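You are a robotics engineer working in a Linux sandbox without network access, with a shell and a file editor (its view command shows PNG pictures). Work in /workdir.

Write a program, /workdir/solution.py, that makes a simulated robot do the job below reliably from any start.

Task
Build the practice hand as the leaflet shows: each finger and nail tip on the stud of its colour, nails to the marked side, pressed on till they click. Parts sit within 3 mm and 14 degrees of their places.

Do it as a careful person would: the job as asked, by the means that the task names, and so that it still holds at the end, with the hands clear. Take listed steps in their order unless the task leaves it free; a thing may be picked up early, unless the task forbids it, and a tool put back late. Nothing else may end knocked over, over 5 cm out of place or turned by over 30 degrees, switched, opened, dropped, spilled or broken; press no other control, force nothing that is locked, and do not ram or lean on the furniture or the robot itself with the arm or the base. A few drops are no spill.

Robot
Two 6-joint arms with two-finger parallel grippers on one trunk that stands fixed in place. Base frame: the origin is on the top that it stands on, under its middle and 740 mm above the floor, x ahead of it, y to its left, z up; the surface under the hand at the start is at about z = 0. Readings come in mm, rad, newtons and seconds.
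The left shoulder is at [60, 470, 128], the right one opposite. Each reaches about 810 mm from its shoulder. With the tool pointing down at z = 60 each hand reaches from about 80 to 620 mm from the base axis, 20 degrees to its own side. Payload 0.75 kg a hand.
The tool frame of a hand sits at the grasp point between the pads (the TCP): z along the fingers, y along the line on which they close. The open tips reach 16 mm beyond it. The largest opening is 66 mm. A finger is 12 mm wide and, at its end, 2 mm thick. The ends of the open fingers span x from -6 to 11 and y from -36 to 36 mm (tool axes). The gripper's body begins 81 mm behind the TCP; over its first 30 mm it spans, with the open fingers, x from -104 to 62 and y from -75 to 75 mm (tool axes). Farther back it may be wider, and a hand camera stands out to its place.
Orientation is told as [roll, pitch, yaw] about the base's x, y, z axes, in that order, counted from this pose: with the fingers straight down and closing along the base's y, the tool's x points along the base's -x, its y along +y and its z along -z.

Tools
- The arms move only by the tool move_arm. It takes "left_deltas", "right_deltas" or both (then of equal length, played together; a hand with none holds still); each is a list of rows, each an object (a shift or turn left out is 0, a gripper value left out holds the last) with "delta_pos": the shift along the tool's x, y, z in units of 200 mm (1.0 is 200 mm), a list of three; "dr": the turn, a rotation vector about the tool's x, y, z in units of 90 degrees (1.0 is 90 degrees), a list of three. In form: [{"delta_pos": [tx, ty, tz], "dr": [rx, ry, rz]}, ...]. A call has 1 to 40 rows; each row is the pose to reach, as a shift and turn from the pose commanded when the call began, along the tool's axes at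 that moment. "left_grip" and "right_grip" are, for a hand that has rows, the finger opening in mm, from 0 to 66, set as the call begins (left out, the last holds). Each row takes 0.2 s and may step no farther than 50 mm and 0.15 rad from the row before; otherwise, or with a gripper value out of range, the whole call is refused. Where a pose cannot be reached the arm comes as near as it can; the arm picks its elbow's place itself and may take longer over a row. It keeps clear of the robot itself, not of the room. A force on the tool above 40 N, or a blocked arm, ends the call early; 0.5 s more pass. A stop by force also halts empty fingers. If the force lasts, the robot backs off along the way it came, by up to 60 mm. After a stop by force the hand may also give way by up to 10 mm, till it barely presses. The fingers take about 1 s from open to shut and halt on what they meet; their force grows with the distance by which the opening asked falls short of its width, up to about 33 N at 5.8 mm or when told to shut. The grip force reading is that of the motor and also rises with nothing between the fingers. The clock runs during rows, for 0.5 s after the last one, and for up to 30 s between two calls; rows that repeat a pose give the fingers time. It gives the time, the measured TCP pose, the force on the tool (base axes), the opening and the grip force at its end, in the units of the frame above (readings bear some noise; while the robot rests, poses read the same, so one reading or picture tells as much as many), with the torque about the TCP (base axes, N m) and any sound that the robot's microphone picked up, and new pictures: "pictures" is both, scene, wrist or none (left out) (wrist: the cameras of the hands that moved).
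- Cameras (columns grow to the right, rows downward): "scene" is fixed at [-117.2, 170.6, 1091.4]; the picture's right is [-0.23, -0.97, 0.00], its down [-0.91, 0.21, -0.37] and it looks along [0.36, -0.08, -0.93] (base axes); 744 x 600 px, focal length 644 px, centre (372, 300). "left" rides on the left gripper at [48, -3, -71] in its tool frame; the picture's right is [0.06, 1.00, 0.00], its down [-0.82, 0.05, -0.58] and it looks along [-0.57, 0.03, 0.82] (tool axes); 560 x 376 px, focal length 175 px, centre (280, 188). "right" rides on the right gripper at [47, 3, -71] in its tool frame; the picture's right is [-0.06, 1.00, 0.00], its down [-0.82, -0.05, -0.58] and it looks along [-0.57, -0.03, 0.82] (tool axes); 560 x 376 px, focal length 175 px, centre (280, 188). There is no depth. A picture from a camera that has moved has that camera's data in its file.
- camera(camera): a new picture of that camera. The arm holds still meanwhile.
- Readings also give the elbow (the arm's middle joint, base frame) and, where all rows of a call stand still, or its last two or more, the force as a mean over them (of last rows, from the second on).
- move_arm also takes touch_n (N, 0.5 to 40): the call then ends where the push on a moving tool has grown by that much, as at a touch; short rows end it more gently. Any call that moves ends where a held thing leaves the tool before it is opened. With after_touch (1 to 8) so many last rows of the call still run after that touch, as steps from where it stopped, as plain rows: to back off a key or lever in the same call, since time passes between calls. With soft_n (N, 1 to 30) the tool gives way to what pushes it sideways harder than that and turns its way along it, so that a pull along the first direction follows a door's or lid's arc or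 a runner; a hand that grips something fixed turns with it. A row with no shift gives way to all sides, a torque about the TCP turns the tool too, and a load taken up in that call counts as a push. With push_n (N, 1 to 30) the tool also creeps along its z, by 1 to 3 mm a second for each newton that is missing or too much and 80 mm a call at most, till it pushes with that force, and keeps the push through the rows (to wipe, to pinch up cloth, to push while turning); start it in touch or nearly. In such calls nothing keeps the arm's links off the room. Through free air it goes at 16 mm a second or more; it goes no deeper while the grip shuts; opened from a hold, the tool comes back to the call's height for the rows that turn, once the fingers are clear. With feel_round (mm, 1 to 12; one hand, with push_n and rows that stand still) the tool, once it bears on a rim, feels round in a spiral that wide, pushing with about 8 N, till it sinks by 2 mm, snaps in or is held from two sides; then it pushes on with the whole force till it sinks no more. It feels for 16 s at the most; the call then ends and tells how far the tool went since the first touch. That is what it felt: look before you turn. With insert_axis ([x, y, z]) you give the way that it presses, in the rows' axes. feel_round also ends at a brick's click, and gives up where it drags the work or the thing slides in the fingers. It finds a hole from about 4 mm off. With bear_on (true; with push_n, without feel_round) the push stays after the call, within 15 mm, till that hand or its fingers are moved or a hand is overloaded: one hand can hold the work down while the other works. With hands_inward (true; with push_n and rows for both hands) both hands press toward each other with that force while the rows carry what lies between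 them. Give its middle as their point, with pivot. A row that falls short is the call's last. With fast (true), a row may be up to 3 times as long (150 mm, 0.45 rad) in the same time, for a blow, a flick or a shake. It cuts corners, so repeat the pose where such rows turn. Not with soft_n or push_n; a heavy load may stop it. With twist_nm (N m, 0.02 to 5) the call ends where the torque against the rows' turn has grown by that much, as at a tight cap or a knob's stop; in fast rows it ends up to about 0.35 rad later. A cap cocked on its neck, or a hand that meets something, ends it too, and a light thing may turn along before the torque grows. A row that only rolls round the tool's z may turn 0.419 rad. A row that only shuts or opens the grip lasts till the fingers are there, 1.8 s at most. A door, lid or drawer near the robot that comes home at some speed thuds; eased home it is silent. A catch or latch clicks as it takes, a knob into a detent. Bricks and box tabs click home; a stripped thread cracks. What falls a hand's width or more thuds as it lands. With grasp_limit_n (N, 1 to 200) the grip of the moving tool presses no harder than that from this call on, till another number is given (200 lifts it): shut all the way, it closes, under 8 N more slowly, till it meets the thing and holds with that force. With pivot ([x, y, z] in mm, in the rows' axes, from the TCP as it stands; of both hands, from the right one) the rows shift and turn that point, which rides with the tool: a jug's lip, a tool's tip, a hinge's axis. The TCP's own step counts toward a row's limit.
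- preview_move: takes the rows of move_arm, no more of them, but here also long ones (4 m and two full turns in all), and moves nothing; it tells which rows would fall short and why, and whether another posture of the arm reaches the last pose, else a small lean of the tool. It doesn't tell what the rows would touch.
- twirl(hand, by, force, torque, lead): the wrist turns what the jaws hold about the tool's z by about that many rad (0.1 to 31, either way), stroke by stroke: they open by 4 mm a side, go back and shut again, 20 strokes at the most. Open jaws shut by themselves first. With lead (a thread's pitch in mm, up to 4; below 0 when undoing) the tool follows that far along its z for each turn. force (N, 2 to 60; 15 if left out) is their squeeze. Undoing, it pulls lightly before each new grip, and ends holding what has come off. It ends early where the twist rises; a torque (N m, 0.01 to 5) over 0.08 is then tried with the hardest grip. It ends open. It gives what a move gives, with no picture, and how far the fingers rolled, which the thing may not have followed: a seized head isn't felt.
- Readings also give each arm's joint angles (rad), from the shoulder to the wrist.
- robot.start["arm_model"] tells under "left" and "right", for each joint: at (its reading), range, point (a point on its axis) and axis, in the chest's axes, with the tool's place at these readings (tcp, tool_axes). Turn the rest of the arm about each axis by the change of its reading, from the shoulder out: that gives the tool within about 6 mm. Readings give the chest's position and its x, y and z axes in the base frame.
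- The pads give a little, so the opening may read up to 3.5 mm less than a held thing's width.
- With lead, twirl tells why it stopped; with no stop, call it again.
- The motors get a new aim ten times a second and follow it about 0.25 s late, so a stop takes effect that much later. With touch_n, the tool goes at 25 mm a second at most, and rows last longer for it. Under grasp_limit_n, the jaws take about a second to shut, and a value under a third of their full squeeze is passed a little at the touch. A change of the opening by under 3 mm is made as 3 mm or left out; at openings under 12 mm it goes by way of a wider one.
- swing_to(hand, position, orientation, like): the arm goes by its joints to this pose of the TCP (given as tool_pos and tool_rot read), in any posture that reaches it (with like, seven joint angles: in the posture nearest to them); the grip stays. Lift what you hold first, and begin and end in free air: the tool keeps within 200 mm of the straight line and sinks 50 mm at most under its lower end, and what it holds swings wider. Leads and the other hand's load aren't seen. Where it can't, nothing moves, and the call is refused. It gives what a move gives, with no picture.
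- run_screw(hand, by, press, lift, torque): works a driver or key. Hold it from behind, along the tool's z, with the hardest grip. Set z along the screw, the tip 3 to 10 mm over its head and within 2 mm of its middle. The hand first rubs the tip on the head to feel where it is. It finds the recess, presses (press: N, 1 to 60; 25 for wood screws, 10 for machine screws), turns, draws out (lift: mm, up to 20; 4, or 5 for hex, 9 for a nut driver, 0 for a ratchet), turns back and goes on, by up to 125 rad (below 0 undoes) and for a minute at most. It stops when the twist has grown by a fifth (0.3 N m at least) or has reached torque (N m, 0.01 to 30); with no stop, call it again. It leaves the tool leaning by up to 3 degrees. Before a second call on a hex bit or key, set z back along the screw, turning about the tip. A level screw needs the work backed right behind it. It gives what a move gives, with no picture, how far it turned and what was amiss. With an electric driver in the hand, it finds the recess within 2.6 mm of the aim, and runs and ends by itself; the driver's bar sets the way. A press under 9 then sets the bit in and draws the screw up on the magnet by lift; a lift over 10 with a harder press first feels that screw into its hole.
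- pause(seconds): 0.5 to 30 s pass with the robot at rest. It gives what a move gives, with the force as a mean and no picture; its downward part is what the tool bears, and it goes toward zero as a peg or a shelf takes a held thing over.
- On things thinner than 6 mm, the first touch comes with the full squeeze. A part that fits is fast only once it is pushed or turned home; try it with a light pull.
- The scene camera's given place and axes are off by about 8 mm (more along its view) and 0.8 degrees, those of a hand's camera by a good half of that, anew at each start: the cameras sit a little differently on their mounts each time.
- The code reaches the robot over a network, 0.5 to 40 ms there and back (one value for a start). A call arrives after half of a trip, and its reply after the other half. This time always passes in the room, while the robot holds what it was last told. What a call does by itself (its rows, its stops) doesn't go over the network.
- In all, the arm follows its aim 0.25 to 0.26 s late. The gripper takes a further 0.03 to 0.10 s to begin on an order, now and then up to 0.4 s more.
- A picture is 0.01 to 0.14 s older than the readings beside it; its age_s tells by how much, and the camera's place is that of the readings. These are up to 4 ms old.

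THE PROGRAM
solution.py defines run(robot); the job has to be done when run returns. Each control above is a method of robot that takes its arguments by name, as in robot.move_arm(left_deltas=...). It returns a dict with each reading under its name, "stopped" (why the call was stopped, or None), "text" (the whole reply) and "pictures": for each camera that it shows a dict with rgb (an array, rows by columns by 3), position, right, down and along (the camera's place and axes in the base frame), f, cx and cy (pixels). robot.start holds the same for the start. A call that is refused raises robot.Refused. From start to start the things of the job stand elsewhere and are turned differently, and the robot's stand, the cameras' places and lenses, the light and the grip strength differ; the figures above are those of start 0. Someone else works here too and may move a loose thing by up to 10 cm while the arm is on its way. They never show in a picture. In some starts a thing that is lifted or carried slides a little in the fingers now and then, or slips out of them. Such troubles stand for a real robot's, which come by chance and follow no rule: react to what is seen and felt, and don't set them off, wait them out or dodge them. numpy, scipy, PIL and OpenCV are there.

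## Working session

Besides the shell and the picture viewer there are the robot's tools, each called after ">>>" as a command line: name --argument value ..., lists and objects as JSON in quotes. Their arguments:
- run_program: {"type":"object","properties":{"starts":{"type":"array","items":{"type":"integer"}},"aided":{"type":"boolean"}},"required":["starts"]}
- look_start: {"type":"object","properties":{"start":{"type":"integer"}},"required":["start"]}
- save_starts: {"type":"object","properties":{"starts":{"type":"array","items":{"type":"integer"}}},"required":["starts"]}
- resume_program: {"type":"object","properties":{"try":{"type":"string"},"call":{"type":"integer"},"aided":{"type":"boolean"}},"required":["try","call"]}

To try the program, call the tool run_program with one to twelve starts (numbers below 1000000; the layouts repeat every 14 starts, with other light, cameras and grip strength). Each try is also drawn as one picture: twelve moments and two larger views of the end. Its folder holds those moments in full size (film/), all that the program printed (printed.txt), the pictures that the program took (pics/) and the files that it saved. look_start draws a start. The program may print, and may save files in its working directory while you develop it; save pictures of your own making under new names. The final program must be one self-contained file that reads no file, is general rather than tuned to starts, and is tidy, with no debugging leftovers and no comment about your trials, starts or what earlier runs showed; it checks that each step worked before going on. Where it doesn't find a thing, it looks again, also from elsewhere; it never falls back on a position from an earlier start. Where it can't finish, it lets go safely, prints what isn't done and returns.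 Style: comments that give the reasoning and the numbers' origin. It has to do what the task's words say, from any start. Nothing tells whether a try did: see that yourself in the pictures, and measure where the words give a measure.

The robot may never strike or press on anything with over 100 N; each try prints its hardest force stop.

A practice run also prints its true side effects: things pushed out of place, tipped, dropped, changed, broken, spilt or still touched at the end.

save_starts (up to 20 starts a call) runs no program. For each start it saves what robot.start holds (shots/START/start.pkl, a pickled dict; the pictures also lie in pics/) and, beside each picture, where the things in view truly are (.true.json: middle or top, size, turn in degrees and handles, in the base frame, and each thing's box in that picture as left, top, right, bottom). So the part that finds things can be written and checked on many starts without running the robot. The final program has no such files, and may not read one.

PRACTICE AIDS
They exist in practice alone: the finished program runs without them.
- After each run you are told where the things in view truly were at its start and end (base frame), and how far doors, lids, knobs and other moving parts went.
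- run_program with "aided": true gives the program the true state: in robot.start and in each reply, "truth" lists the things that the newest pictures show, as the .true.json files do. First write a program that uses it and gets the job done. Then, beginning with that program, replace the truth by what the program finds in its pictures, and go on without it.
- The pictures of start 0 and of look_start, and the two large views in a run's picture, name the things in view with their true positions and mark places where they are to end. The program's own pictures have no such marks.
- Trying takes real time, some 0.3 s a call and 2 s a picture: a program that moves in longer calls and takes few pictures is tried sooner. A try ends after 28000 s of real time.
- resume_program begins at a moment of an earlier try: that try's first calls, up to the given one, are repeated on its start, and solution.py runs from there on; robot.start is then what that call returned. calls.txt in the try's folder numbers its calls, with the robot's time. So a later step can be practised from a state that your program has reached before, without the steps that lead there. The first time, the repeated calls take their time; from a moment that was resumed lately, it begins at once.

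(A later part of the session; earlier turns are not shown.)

```bash
cd /workdir; ls; wc -l src/*.py; cat build.sh
```

```text
__pycache__
build.sh
cache_cal0.pkl
cache_cal006_1.pkl
cache_cal006_4.pkl
cache_cal006_6.pkl
cache_cal006_7.pkl
cache_cal015_0.pkl
cache_cal015_1.pkl
cache_cal015_11.pkl
cache_cal015_12.pkl
cache_cal015_13.pkl
cache_cal015_2.pkl
cache_cal015_3.pkl
cache_cal015_5.pkl
cache_cal015_8.pkl
cache_cal015_9.pkl
cache_cal1.pkl
cache_cal2.pkl
cache_cal3.pkl
cache_cal4.pkl
cache_cal5.pkl
cache_cal6.pkl
cache_cal7.pkl
cache_parts0.pkl
cache_parts1.pkl
cache_parts11.pkl
cache_parts12.pkl
cache_parts13.pkl
cache_parts2.pkl
cache_parts3.pkl
cache_parts5.pkl
cache_parts8.pkl
cache_parts9.pkl
cache_sc015_0.pkl
cache_sc015_1.pkl
cache_sc015_11.pkl
cache_sc015_12.pkl
cache_sc015_13.pkl
cache_sc015_2.pkl
cache_sc015_3.pkl
cache_sc015_5.pkl
cache_sc015_8.pkl
cache_sc015_9.pkl
cal0.py
cal1.pkl
cal1.py
cal2.py
cal3.py
cal_s0.py
calx.txt
dbg.py
dev.py
ed.py
exp
kin.py
layouts.pkl
mklay.py
mkres.py
mont.py
pics
runs
shots
show.py
solution.py
src
start0
t_apex.py
t_b.py
t_c2.py
t_c3.py
t_cal.py
t_cr.py
t_crease.py
t_f2.py
t_fake.py
t_find.py
t_geo.py
t_geo2.py
t_h.py
t_h2.py
t_h3.py
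t_h4.py
t_h5.py
t_i.py
t_j.py
t_map.py
t_plan.py
t_prev.py
t_reach.py
t_show.py
t_st.py
t_st2.py
t_w.py
t_y.py
v
xlib.py
zoom.py
   139 src/a_geometry.py
   269 src/b_view.py
   229 src/c_shapes.py
   359 src/d_finding.py
   180 src/e_room.py
   178 src/f_arm.py
   176 src/g_looking.py
   230 src/h_planning.py
   270 src/i_building.py
  2030 total
#!/bin/bash
# build.sh dev [extra.py] | final
cd /workdir
if [ "$1" = final ]; then cat src/*.py | grep -v '#dbg' | python3 -c "import sys;print(sys.stdin.read().rstrip())" > solution.py
else cat src/*.py dbg.py $2 > solution.py; fi
python3 -m py_compile solution.py && wc -l solution.py
```

```bash
cd /workdir; cat src/a_geometry.py src/b_view.py
```

```text
"""Builds the practice hand: five fingers onto the stand, then a nail tip onto each finger.

Units are mm, rad and N; a pose is a 4x4 matrix in the base frame.
"""
import collections
import copy
import itertools

import cv2
import numpy as np
from scipy.optimize import least_squares
from scipy.spatial.transform import Rotation

# --------------------------------------------------------------------------------------
# Poses and the arm's kinematics
# --------------------------------------------------------------------------------------

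X, Y, UP = np.eye(3)
DEG = np.pi / 180
SIDE = {"left": 1, "right": -1}
POINTING_DOWN = np.diag([-1.0, 1.0, -1.0])  # the tool's axes at orientation [0, 0, 0]

# Link lengths as robot.start["arm_model"] gives them. Here the joints
# of both arms are counted the same way round, and the elbow from its right angle.
SHOULDER = {hand: np.array([60.0, 470.0 * side, 128.0]) for hand, side in SIDE.items()}
UPPER_ARM, FOREARM, HAND_LENGTH = np.array([60.0, 0.0, 300.0]), 300.0, 200.0


def unit(v):
    return v / max(np.linalg.norm(v), 1e-9)


def wrap(angle):
    return (angle + np.pi) % (2 * np.pi) - np.pi


def heading(angle):
    return np.array([np.cos(angle), np.sin(angle), 0.0])


def bearing(v):
    return np.arctan2(v[1], v[0])


def turn(vector):
    """Rotation matrix of a rotation vector."""
    return cv2.Rodrigues(np.asarray(vector, float))[0]


def turn_vector(matrix):
    return Rotation.from_matrix(matrix[:3, :3]).as_rotvec()


def pose(position=(0, 0, 0), rotation=np.eye(3)):
    matrix = np.eye(4)
    matrix[:3, :3], matrix[:3, 3] = rotation, position
    return matrix


def inverse(matrix):
    return pose(-matrix[:3, :3].T @ matrix[:3, 3], matrix[:3, :3].T)


def place(matrix, points):
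    """Points given in the frame of a pose (or of a stack of poses), in the outer frame."""
    points = np.asarray(points, float)
    origin = matrix[..., :3, 3]
    return points @ np.swapaxes(matrix[..., :3, :3], -1, -2) + (
        origin[..., None, :] if points.ndim > 1 else origin)


def shifted(matrix, shift):
    moved = np.array(matrix)
    moved[..., :3, 3] += shift
    return moved


def flat_pose(x, y, yaw, z=0.0):
    return pose((x, y, z), turn(yaw * UP))


def blend(start, end, share):
    """The pose that lies a share of the way along the straight line between two poses."""
    spin = turn_vector(end[:3, :3] @ start[:3, :3].T)
    return pose(start[:3, 3] + share * (end - start)[:3, 3], turn(share * spin) @ start[:3, :3])


def about_axis(axis, angles, offset):
    i, j = (axis + 1) % 3, (axis + 2) % 3
    frames = np.zeros(np.shape(angles) + (4, 4))
    frames[..., axis, axis] = frames[..., 3, 3] = 1
    frames[..., i, i] = frames[..., j, j] = np.cos(angles)
    frames[..., j, i], frames[..., i, j] = np.sin(angles), -np.sin(angles)
    frames[..., :3, 3] = offset
    return frames


FLANGE_TO_TOOL = pose((HAND_LENGTH, 0, 0), [[0, 0, 1], [0, 1, 0], [-1, 0, 0]])


def link_frames(hand, joints):
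    """Frames of the upper arm, the forearm, the wrist and the tool, for (..., 6) joints."""
    q = np.moveaxis(np.asarray(joints, float), -1, 0)
    upper = about_axis(2, q[0], SHOULDER[hand]) @ about_axis(1, q[1], 0)
    fore = upper @ about_axis(1, q[2], UPPER_ARM) @ about_axis(0, q[3], 0)
    wrist = fore @ about_axis(1, q[4], FOREARM * X)
    return upper, fore, wrist, wrist @ about_axis(0, q[5], 0) @ FLANGE_TO_TOOL


def solve_joints(hand, tool):
    """Joints (elbow up, wrist bent down) for (..., 4, 4) tool poses; NaN out of reach."""
    wrist = tool[..., :3, 3] - HAND_LENGTH * tool[..., :3, 2] - SHOULDER[hand]
    swing = np.arctan2(wrist[..., 1], wrist[..., 0])
    out, high = np.hypot(wrist[..., 0], wrist[..., 1]), wrist[..., 2]
    span, upper = np.hypot(out, high), np.linalg.norm(UPPER_ARM)
    cosine = (upper ** 2 + span ** 2 - FOREARM ** 2) / (2 * upper * span)
    rise = np.arctan2(high, out) + np.arccos(np.where(abs(cosine) <= 1, cosine, np.nan))
    shoulder = np.arctan2(UPPER_ARM[2], UPPER_ARM[0]) - rise
    pitch = -np.arctan2(high - upper * np.sin(rise), out - upper * np.cos(rise))
    fore = about_axis(2, swing, 0) @ about_axis(1, pitch, 0)
    rest = np.swapaxes(fore, -1, -2) @ tool @ inverse(FLANGE_TO_TOOL)
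    return np.stack([swing, shoulder, pitch - shoulder,
                     np.arctan2(rest[..., 1, 0], -rest[..., 2, 0]),
                     np.arccos(np.clip(rest[..., 0, 0], -1, 1)),
                     np.arctan2(rest[..., 0, 1], rest[..., 0, 2])], -1)


def read_tool(reply, hand):
    """The tool's pose as the motors tell it."""
    spin = Rotation.from_euler("xyz", reply[hand + "_tool_rot"]).as_matrix()
    return pose(reply[hand + "_tool_pos"], spin @ POINTING_DOWN)


def read_camera(picture):
    """A hand camera's pose (x right, y down, z along the view) as the motors tell it."""
    axes = np.stack([picture["right"], picture["down"], picture["along"]], 1)
    return pose(picture["position"], Rotation.from_matrix(axes).as_matrix())


# --------------------------------------------------------------------------------------
# Pictures, and the calibration of the arms from them
# --------------------------------------------------------------------------------------

class Calibration:
    """How one arm truly stands when its motors read given angles.

    The error is described by 17 numbers: a zero offset for each joint, a shift and a tilt
    of the arm's base, and a shift and a turn of the camera on its mount.
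    """

    # Likely size of each number: the readings are "2 to 6 degrees and some millimetres"
    # off, mostly in the wrist; a camera sits about 4 mm and 0.5 degrees off its given place.
    SPREAD = np.r_[np.array([0.7, 0.5, 0.5, 3, 3, 3]) * DEG, 2, 2, 1.5, 0.3 * DEG, 0.3 * DEG,
                   3, 3, 3, [0.4 * DEG] * 3]

    def __init__(self, hand, given_mount):
        self.hand, self.given_mount = hand, given_mount
        self.table_chroma = np.zeros(2)
        self.set(np.zeros(17))

    def set(self, scaled):
        self.scaled = np.array(scaled)
        numbers = self.scaled * self.SPREAD
        foot = SHOULDER[self.hand] * [1, 1, 0]
        self.offsets = numbers[:6]
        self.base = pose(foot + numbers[6:9], turn([*numbers[9:11], 0])) @ pose(-foot)
        self.mount = shifted(self.given_mount @ pose(rotation=turn(numbers[14:])), numbers[11:14])

    def frames(self, joints):
        return [self.base @ frame for frame in link_frames(self.hand, joints + self.offsets)]

    def tool(self, joints):
        return self.base @ link_frames(self.hand, joints + self.offsets)[3]

    def joints(self, tool):
        return wrap(solve_joints(self.hand, inverse(self.base) @ tool) - self.offsets)


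def log_chroma(rgb, blur):
    """log(R/G) and log(B/G), which shade and exposure leave nearly alone, and brightness."""
    smooth = cv2.GaussianBlur(rgb.astype(np.float32), (0, 0), blur) + 3
    return np.log(smooth[..., ::2] / smooth[..., 1:2]), smooth.max(2)


def sample(image, pixels):
    """An image's values at (n, 2) or (n, m, 2) pixel positions; (0, 0) is its corner."""
    grid = np.asarray(pixels, np.float32).reshape(len(pixels), -1, 2) - 0.5
    values = cv2.remap(image, grid[..., 0], grid[..., 1], cv2.INTER_LINEAR,
                       borderMode=cv2.BORDER_REPLICATE)
    return values.reshape(np.shape(pixels)[:-1] + image.shape[2:])


class View:
    """One picture of a hand camera, with the arm's joints and opening at that moment."""

    def __init__(self, calibration, reply):
        picture = reply["pictures"][calibration.hand]
        self.calibration, self.rgb = calibration, picture["rgb"]
        self.focal, self.centre = picture["f"], np.array([picture["cx"], picture["cy"]])
        self.size = np.array(self.rgb.shape[1::-1])
        self.opening = reply[calibration.hand + "_grip_width"]
        self.joints = solve_joints(calibration.hand,
                                   read_camera(picture) @ inverse(calibration.given_mount))
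        self.raw_chroma, self.brightness = log_chroma(self.rgb, 0.6)
        self.update()

    def update(self):
        """Takes over the calibration as it now stands."""
        self.tool = self.calibration.tool(self.joints)
        self.camera = self.tool @ self.calibration.mount
        self.eye = self.camera[:3, 3]
        # Counted from the table's colour, which takes out the camera's colour cast.
        self.chroma = self.raw_chroma - self.calibration.table_chroma.astype(np.float32)
        self.masks = {}
        return self

    def project(self, points, camera=None):
        camera = self.camera if camera is None else camera
        local = (points - camera[:3, 3]) @ camera[:3, :3]
        return self.centre + self.focal * local[..., :2] / np.maximum(local[..., 2:], 3.0)

    def local_rays(self, pixels):
        flat = (np.asarray(pixels, float) - self.centre) / self.focal
        rays = np.concatenate([flat, np.ones_like(flat[..., :1])], -1)
        return rays / np.linalg.norm(rays, axis=-1, keepdims=True)

    def rays(self, pixels):
        return self.local_rays(pixels) @ self.camera[:3, :3].T

    def on_plane(self, pixels, height):
        """Where the rays through these pixels meet the level plane at that height."""
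        rays = self.rays(pixels)
        return self.eye + rays * (height - self.eye[2]) / np.minimum(rays[..., 2:], -0.02)


# The boards, measured in the hand cameras' pictures; their frame is on the table.
BOARD_HALF, BOARD_TOP = np.array([120.0, 85.0]), 20.0
BOARD_HOLES = np.array([[-45, -40], [40, -40], [0, 40], [80, 40], [-80, 40]], float)
WOOD = np.array([0.26, -0.19], np.float32)  # chroma, counted from the table's
# The corners of the wide open fingers' ends in the tool's frame, as the cameras see them.
TIP_CORNERS = np.array([[x, y, 16.2] for y in (-33, 33) for x in (8.6, -1.6)])


def table_chroma(views):
    """The table's colour: of the two commonest ones below the hand, the less red one."""
    grid = np.mgrid[2:150:3, 2:558:3][::-1].reshape(2, -1).T
    values = []
    for view in views:
        x, y, _ = view.on_plane(grid, 0.0).T
        inside = grid[(x > -40) & (x < 330) & (abs(y) < 380)]
        values.append(view.raw_chroma[inside[:, 1], inside[:, 0]][
            view.brightness[inside[:, 1], inside[:, 0]] > 70])
    values = np.concatenate(values)
    # Table and wood are told apart as the pair of colours that lies WOOD apart.
    counts, edges, _ = np.histogram2d(*values.T, bins=120, range=[[-0.6, 0.6]] * 2)
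    counts = cv2.GaussianBlur(counts, (0, 0), 2.5)
    paired = counts * np.roll(counts, -np.round(WOOD * 100).astype(int), (0, 1))
    peak = edges[list(np.unravel_index(paired.argmax(), paired.shape))]
    return np.median(values[np.linalg.norm(values - peak, axis=1) < 0.07], 0)


def tip_corners(views):
    """Pixels of TIP_CORNERS. The fingers are what stays dark in all the pictures."""
    bright = np.percentile([view.brightness for view in views], 85, axis=0).astype(np.float32)
    box = np.ones((9, 9), np.uint8)
    low, high = cv2.erode(bright, box), cv2.dilate(bright, box)
    dark = np.where(high - low > 45, (high + low) / 2, 100) - bright
    dark = (cv2.resize(dark, None, fx=4, fy=4, interpolation=cv2.INTER_CUBIC) > 0)
    dark = cv2.morphologyEx(dark.astype(np.uint8), cv2.MORPH_OPEN, box)
    outlines = cv2.findContours(dark, cv2.RETR_EXTERNAL, cv2.CHAIN_APPROX_NONE)[0]
    points = (np.concatenate([o[:, 0] for o in outlines if len(o) > 1000]) + 0.5) / 4
    expected = views[0].project(TIP_CORNERS, views[0].calibration.given_mount)
    corners = []
    for upper, inward in zip(expected[::2], (1, -1)):
        near = points[np.linalg.norm(points - upper, axis=1) < 28]
        offsets = points - near[np.argmax(near @ [0.4 * inward, -1])]
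        across, down = -inward * offsets[:, 0], offsets[:, 1]
        # From the upper corner, one long edge runs outward; the finger's end runs some
        # 15 px down to the lower corner, where the other long edge begins.
        lines = []
        for edge in ((across > 5) & (across < 50) & (abs(down - 0.37 * across) < 9),
                     (down > 2.5) & (down < 11) & (across < 1.5) & (across > -8),
                     (down > 22) & (down < 75) & (abs(across + 9 - 0.38 * down) < 9)):
            fit = cv2.fitLine(points[edge].astype(np.float32), cv2.DIST_HUBER, 0.3, 0.01, 0.01)
            dx, dy, x, y = fit.ravel()
            lines.append([dy, -dx, dy * x - dx * y])
        corners += [np.linalg.solve(pair[:, :2], pair[:, 2])
                    for pair in (np.array(lines[:2]), np.array(lines[1:]))]
    return np.array(corners)


def board_edges(view):
    """Pixels where a board borders on the table, as {hand: pixels} by the board's side."""
    woodiness = cv2.GaussianBlur(view.chroma @ (WOOD / (WOOD @ WOOD)), (0, 0), 0.5)
    wood = (woodiness > 0.5) & (view.chroma[..., 1] < -0.08) & (view.brightness > 35)
    wood = cv2.morphologyEx(wood.astype(np.uint8), cv2.MORPH_OPEN, np.ones((3, 3), np.uint8))
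    green, found = view.rgb[..., 1].astype(np.float32), {}
    for outline in cv2.findContours(wood, cv2.RETR_EXTERNAL, cv2.CHAIN_APPROX_NONE)[0]:
        points = outline[:, 0] + 0.5
        if cv2.contourArea(outline) < 600:
            continue
        # The floor and the furniture are wooden too, but lie farther off and spread wider.
        flat = view.on_plane(points, BOARD_TOP)
        x, y, _ = middle = np.median(flat, 0)
        if not (-60 < x < 400 and 60 < abs(y) < 450
                and np.percentile(np.linalg.norm(flat - middle, axis=1), 85) < 240):
            continue
        along = np.roll(points, -4, 0) - np.roll(points, 4, 0)
        outward = along[:, ::-1] * [-1, 1] / (np.linalg.norm(along, axis=1)[:, None] + 1e-6)
        steps = np.arange(-3, 4.1, 0.5)
        lines = points[:, None] + steps[:, None] * outward[:, None]
        profile = sample(woodiness, lines)
        inner, outer = profile[:, :2].mean(1), profile[:, -2:].mean(1)
        share = (profile - outer[:, None]) / np.maximum(inner - outer, 0.1)[:, None]
        edge = points + (steps[0] + 0.5 * (share.clip(0, 1).sum(1) - 0.5))[:, None] * outward
        good = ((np.linalg.norm(sample(view.chroma, lines[:, 0]) - WOOD, axis=1) < 0.16)
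                & (np.linalg.norm(sample(view.chroma, lines[:, -1]), axis=1) < 0.09)
                & (sample(green, lines[:, -1]) > 0.75 * sample(green, lines[:, 0]))
                & (abs(edge - view.size / 2) < view.size / 2 - 6).all(1))
        hand = "left" if y > 0 else "right"
        if good.sum() > max(40, 3 * len(found.get(hand, ()))):
            found[hand] = edge[good][::3]
    return found


def outline_distance(rays, camera, board):
    """Angle by which rays (in the camera's frame) pass outside a board's outline."""
    local = inverse(board) @ camera
    eye, rays = local[:3, 3], rays @ local[:3, :3].T
    normals = []
    for axis, sign in itertools.product((0, 1), (1, -1)):
        beyond = sign * eye[axis] - BOARD_HALF[axis]
        # A side that faces the camera shows its lower edge, one that faces away its upper.
        normal = np.array([0.0, 0.0, -beyond])
        normal[axis] = sign * (eye[2] - (0.0 if beyond > 0 else BOARD_TOP))
        normals.append(unit(normal))
    return (rays @ np.array(normals).T).max(1)


def outlines_in(views):
    """(view, the board's side, pixels) for each board that shows in each view."""
    return [(view, side, pixels) for view in views for side, pixels in board_edges(view).items()]


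def fit_outlines(outlines, boards, tolerance, tips=None, firmness=0.3):
    """One robust fit of the boards' poses; tolerance is in pixels. The calibrations in
    tips, {calibration: tip_corners}, are fitted too. Firmness holds the boards to their
    given poses in what the pictures leave open. Returns the boards and the cost."""
    tips = tips or {}
    outlines = [(view, side, view.local_rays(pixels)) for view, side, pixels in outlines if side in boards]
    if not outlines:
        return boards, np.inf
    joints, lens, split = np.array([view.joints for view, _, _ in outlines]), outlines[0][0], 17 * len(tips)

    def moved(numbers):
        shifts = numbers[split:].reshape(-1, 3) * [10, 10, 0.1]
        return {side: board @ flat_pose(*shift) for (side, board), shift in zip(boards.items(), shifts)}

    def residuals(numbers):
        rest, cameras, frames = [numbers[:split], firmness * numbers[split:]], {}, moved(numbers)
        for i, (calibration, corners) in enumerate(tips.items()):
            calibration.set(numbers[17 * i:17 * i + 17])
            cameras[calibration] = calibration.tool(joints) @ calibration.mount
            rest.append(2 * (lens.project(TIP_CORNERS, calibration.mount) - corners).ravel())
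        miss = lens.focal / tolerance * np.concatenate([
            outline_distance(rays, cameras[view.calibration][i] if tips else view.camera, frames[side])
            for i, (view, side, rays) in enumerate(outlines)])
        # Cauchy's loss; neighbouring pixels err together, hence the low weight.
        return np.concatenate([0.7 * np.sign(miss) * np.sqrt(np.log1p(miss ** 2))] + rest)

    start = np.concatenate([calibration.scaled for calibration in tips] + [np.zeros(3 * len(boards))])
    result = least_squares(residuals, start, max_nfev=25, ftol=1e-4)
    residuals(result.x)
    return moved(result.x), result.cost


def calibrate(calibrations, views):
    """Fits the arms' errors and the boards' places to the boards' outlines in all views.

    Returns {hand: the board's pose}, or nothing if a board was not found.
    """
    tips, boards = {}, {}
    for hand, calibration in calibrations.items():
        own = [view for view in views if view.calibration is calibration]
        calibration.table_chroma, tip = table_chroma(own), {calibration: tip_corners(own)}
        outlines = [outline for outline in outlines_in(view.update() for view in own) if outline[1] == hand]
        if len(outlines) < 3:
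            return {}
        x, y, _ = np.concatenate([view.on_plane(pixels, BOARD_TOP) for view, _, pixels in outlines]).mean(0)
        trials = []
        for yaw in (0.0, np.pi / 3, -np.pi / 3):
            calibration.set(np.zeros(17))
            board = {hand: flat_pose(x, y, yaw)}
            for tolerance in (15, 4):
                board, cost = fit_outlines(outlines, board, tolerance, tip)
            trials.append((cost, board, calibration.scaled))
        _, board, scaled = min(trials, key=lambda trial: trial[0])
        calibration.set(scaled)
        boards.update(fit_outlines(outlines, board, 1.0, tip)[0])
        tips.update(tip)
    outlines = outlines_in(view.update() for view in views)
    for tolerance in (3.0, 0.6):
        boards, _ = fit_outlines(outlines, boards, tolerance, tips)
    for view in views:
        view.update()
    return boards
```

```bash
cd /workdir; cat src/c_shapes.py
```

```text
# --------------------------------------------------------------------------------------
# What the things look like, and fitting their shapes to pictures
# --------------------------------------------------------------------------------------

# Seen from NEUTRAL, each colour's chroma lies in a fan: its direction and half its width
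# in degrees, and how far out it begins (wood is yellowish, the table greenish).
NEUTRAL = np.array([0.17, 0.0], np.float32)
COLOURS = {"red": (-3, 25, 0.24), "yellow": (270, 16, 0.38), "green": (215, 28, 0.2),
           "blue": (105, 26, 0.18), "purple": (57, 21, 0.18)}
PAINT, SKIN = (255, 255), (0, 255)  # the two layers of a drawing: coloured, and there at all


def ramp(value, low, high):
    return np.clip((value - low) / (high - low), 0, 1)


def mask(view, name):
    """How surely each pixel shows the named colour, or skin, from 0 to 1."""
    if name not in view.masks:
        if name == "skin":
            red, blue = view.chroma[..., 0], view.chroma[..., 1]
            sure = ramp(red, 0.08, 0.18) * ramp(blue + 0.2 * red, -0.11, -0.05)
        else:
            hue, fan, onset = COLOURS[name]
            along, across = np.moveaxis((view.chroma - NEUTRAL) @ turn(hue * DEG * UP)[:2, :2], -1, 0)
            sure = ramp(along, onset, onset + 0.3) * ramp(np.tan(fan * DEG) * along - abs(across), -0.06, 0)
        view.masks[name] = (sure * ramp(view.brightness, 18, 32)).astype(np.float32)
    return view.masks[name]


# A gripper finger's cross-sections: tool z, from x, to x, and its inner and outer face
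# counted from half the opening. Measured by showing one hand to the other's camera.
JAW = np.array([[16.2, -1.6, 8.6, 0, 2], [0, -7, 14, 1, 10.5], [-30, -26, 22, 3, 26.5],
                [-42, -30, 29, 4, 30], [-52, -22, 21, 4.5, 30], [-71, -21, 20, 5, 30]])


def clear_of_hand(view):
    """1 where the picture shows the world, 0 where it shows the hand's own fingers."""
    if "clear" not in view.masks:
        view.masks["clear"] = np.ones(view.size[::-1], np.float32)
        for side in (1, -1):
            hide(view, [[x, side * (view.opening / 2 + y), z]
                        for z, *rest in JAW[:5] for x in rest[:2] for y in rest[2:]])
    return view.masks["clear"]


def hide(view, corners):
    """Leaves out of a view what lies behind a thing with these corners in the tool's frame."""
    hull = cv2.convexHull(view.project(np.array(corners), view.calibration.mount).astype(np.int32))
    cv2.fillConvexPoly(clear_of_hand(view), hull, 0)
    cv2.polylines(clear_of_hand(view), [hull], True, 0, 4)


class Shape:
    """Convex pieces, each (corners, layer values, anchor); the nearest anchor is drawn last."""

    def __init__(self, pieces, colours):
        self.pieces, self.colours = pieces, set(colours)
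        self.corners = np.concatenate([corners for corners, _, _ in pieces])
        self.ends = np.cumsum([0] + [len(corners) for corners, _, _ in pieces])
        self.anchors = np.array([anchor for _, _, anchor in pieces], float)
        self.middle = (self.corners.min(0) + self.corners.max(0)) / 2
        self.reach = np.linalg.norm(self.corners - self.middle, axis=1).max()

    def moved(self, matrix):
        return Shape([(place(matrix, corners), values, place(matrix, anchor))
                      for corners, values, anchor in self.pieces], self.colours)

    def __add__(self, other):
        return Shape(self.pieces + other.pieces, self.colours | other.colours)


def turned(profile, values, flat=np.inf):
    """A piece turned about z from (radius, height) pairs, cut off beyond y = flat."""
    angles = np.arange(20) * np.pi / 10
    corners = np.concatenate([np.c_[radius * np.cos(angles), np.minimum(radius * np.sin(angles), flat),
                                    np.full(20, height)] for radius, height in profile])
    return corners, values, corners[:, 2].mean() * UP


# All sizes were fitted to close pictures. Each thing's z runs up its axis from its foot,
# and its -y is the nail side. Finger and nail tip: (radius, length), in the leaflet's order.
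FINGERS = {"red": (10, 40), "yellow": (8.5, 54), "green": (9, 63), "blue": (8.5, 58), "purple": (7.5, 44)}
NAILS = {"red": (9, 42), "yellow": (8, 38), "green": (8.5, 40), "blue": (8, 37), "purple": (7, 35)}
COLLARS = {"red": (-66, 0, 70), "yellow": (-35.25, 0, 104), "green": (-11.75, 0, 104),
           "blue": (11.75, 0, 104), "purple": (35.25, 0, 104)}
STUD_HEIGHT, BAND_HEIGHT, KNUCKLE = 10.0, 11.0, 0.565  # the knuckle as a share of the body


def stud(foot):
    """The D-shaped stud; its flat faces away from the nail side."""
    corners, values, anchor = turned([(3.4, foot), (3.4, foot + 8.5)], PAINT, 1.5)
    return np.concatenate([corners, turned([(2.4, foot + STUD_HEIGHT)], PAINT, 0.5)[0]]), values, anchor


def finger_shape(colour):
    radius, length = FINGERS[colour]
    top = length - STUD_HEIGHT
    body = [(radius - 0.6, BAND_HEIGHT), (radius - 0.4, KNUCKLE * top), (radius - 1.2, top)]
    return Shape([turned([(radius - 0.6, 0), body[0]], PAINT), turned(body, SKIN), stud(top)], [colour])


def nail_shape(colour):
    """A domed tip, and a pointed shell on its nail side, drawn as four strips."""
    radius, length = NAILS[colour]
    rise = 1.1 * radius
    dome = [((radius - 1) * np.cos(a), length - 12.5 - rise + rise * np.sin(a)) for a in (0, 0.5, 0.9, 1.3)]
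    pieces = [turned([(radius - 1, 0)] + dome, SKIN)]
    heights = np.r_[5.4, 11.4 + (length - 11.4) * np.array([0, 0.45, 0.78, 1])]
    widths, flare = np.array([31, 51, 49, 37, 5]) * DEG, 0.67 * (heights / length) ** 2
    for low in (-1, -0.5, 0, 0.5):
        corners = np.concatenate([
            np.c_[out * np.sin(share * widths), -out * np.cos(share * widths) - flare, heights]
            for share in (low, low + 0.5) for out in (radius - 0.45, radius + 0.25)])
        pieces.append((corners, PAINT, corners.mean(0) * [1, 1, 0] + pieces[0][2]))
    return Shape(pieces, [colour])


def stand_shape():
    """The palm's top with its five coloured collars and studs."""
    rim = [(-47, 0), (-42, 7), (-42, -7), (0, 12), (0, -12), (42, 7), (42, -7), (47, 0)]
    shape = Shape([(np.array([(x, y, z) for x, y in rim for z in (85.0, 103)]), SKIN, 80 * UP)], [])
    for colour, collar in COLLARS.items():
        disc = turned([(FINGERS[colour][0] - 0.7, z) for z in (-0.3, 0)], PAINT)
        shape += Shape([disc, stud(0)], [colour]).moved(pose(collar))
    return shape


class Window:
    """The part of a picture round a point, as a camera aimed straight at it would see it."""

    def __init__(self, view, middle, reach, colours, skin_weight, cover):
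        self.eye, self.distance = view.eye, np.linalg.norm(middle - view.eye)
        self.scale = min(1.5, 1.4 * view.focal / self.distance)  # pixels per mm at that point
        along = unit(middle - view.eye)
        right = unit(np.cross(view.camera[:3, 1], along))
        self.axes = np.stack([right, np.cross(along, right), along], 1)
        self.half = int(reach * self.scale)
        grid = (np.mgrid[:2 * self.half, :2 * self.half][::-1].transpose(1, 2, 0) - self.half) / self.scale
        self.pixels = view.project(middle + grid @ self.axes[:, :2].T)
        self.uncovered = 1.0
        if cover is not None:
            # A thing that lies lower than the boards' tops is hidden where those are seen.
            beyond = cover(view.on_plane(self.pixels, BOARD_TOP))
            self.uncovered = ramp(beyond, -0.5, 0.5).astype(np.float32)[..., None]
        paint = np.max([sample(mask(view, colour), self.pixels) for colour in colours], 0)
        skin = sample(mask(view, "skin"), self.pixels)
        # Where paint meets skin the blend is neither; the closing fills that seam.
        whole = cv2.morphologyEx(np.minimum(paint + skin, 1), cv2.MORPH_CLOSE, self.square(3))
        self.seen = np.dstack([paint, whole])
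        inside = (abs(self.pixels - view.size / 2) < view.size / 2 - 1).all(-1)
        # Paper, the palm and glossy wood pass for skin too: patches wider than any part.
        wide = cv2.morphologyEx(cv2.blur(skin, self.square(3).shape), cv2.MORPH_OPEN, self.square(23))
        self.known = (np.dstack([np.ones_like(wide), 1 - ramp(wide, 0.1, 0.6)])
                      * (sample(clear_of_hand(view), self.pixels) * inside)[..., None])
        # Far pictures tell less: their pixels are coarser and the arm's errors count more.
        self.trust = min(100 / self.distance, 1.3)
        self.weights = np.float32([1, skin_weight]) * np.float32(self.trust / self.scale)
        self.view = view  #dbg

    def square(self, side):
        return np.ones([2 * int(side * self.scale / 2) + 1] * 2, np.uint8)

    def draw(self, shape, matrix):
        local = (place(matrix, shape.corners) - self.eye) @ self.axes
        flat = local[:, :2] / np.maximum(local[:, 2:], 5) * self.distance * self.scale + self.half
        flat = (flat * 16).astype(np.int32)
        image = np.zeros((2 * self.half, 2 * self.half, 3), np.uint8)
        for i in np.argsort(-np.linalg.norm(place(matrix, shape.anchors) - self.eye, axis=1)):
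            hull = cv2.convexHull(flat[shape.ends[i]:shape.ends[i + 1]])
            cv2.fillConvexPoly(image, hull, shape.pieces[i][1], cv2.LINE_AA, 4)
        return image[..., :2] * np.float32(1 / 255) * self.uncovered

    def weighted(self, layers, blur):
        """Blurred by so many mm, thinned out to match and weighted, as a vector."""
        sigma = max(blur * self.scale, 0.8)
        step = max(int(sigma), 1)
        small = cv2.resize(layers * self.known, None, fx=1 / step, fy=1 / step, interpolation=cv2.INTER_AREA)
        return (cv2.GaussianBlur(small, (0, 0), sigma / step) * (self.weights * step)).ravel()


class Match:
    """Compares a shape with the pictures round its rough pose, or just round a focus:
    (point, radius)."""

    def __init__(self, views, shape, near, slack=12, skin_weight=0.6, cover=None, focus=None):
        middle, reach = focus or (place(near, shape.middle), shape.reach + slack)
        self.shape, self.cache = shape, {}
        self.windows = [Window(view, middle, reach, shape.colours, skin_weight, cover) for view in views]

    def seen(self, blur):
        if blur not in self.cache:
            self.cache[blur] = np.concatenate([w.weighted(w.seen, blur) for w in self.windows])
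        return self.cache[blur]

    def drawn(self, matrix, blur):
        return np.concatenate([w.weighted(w.draw(self.shape, matrix), blur) for w in self.windows])

    def rate(self, matrix, blur=1.0):
        """The area (mm^2 a picture) that the shape explains at that pose, and a score:
        1 where the pictures bear out all of the shape, 0 where they bear out half."""
        drawn = self.drawn(matrix, blur)
        gain = 2 * drawn @ self.seen(blur) - drawn @ drawn
        return gain / sum(w.trust ** 2 for w in self.windows), gain / (drawn @ drawn + 10)

    def refine(self, matrix, frame, spread, blurs=(3, 3, 1.5, 1.5, 0.7, 0.7, 0.7)):
        """Gauss-Newton. The pose may shift along and turn about the frame's axes; spread
        tells how far each of the six is likely to be off (0 holds it)."""
        spread = np.array(spread, float)
        free, offsets = np.flatnonzero(spread), np.zeros(6)
        inner = inverse(frame) @ matrix
        # The slopes are taken over steps that move the shape's corners by about half a mm.
        squares = (place(inner, self.shape.corners) ** 2).mean(0)
        half_mm = 0.5 / np.r_[1, 1, 1, np.sqrt(squares.sum() - squares)]

        def posed(numbers):
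            return frame @ pose(numbers[:3], turn(numbers[3:])) @ inner

        for blur in blurs:
            steps = np.diag(half_mm) * max(blur, 1)
            drawn = self.drawn(posed(offsets), blur)
            slopes = np.array([(self.drawn(posed(offsets + steps[i]), blur) - drawn) / steps[i, i]
                               for i in free])
            prior = 1.8 / spread[free] ** 2
            offsets[free] += np.linalg.solve(slopes @ slopes.T + np.diag(prior),
                                             slopes @ (self.seen(blur) - drawn) - prior * offsets[free])
        return posed(offsets)
```

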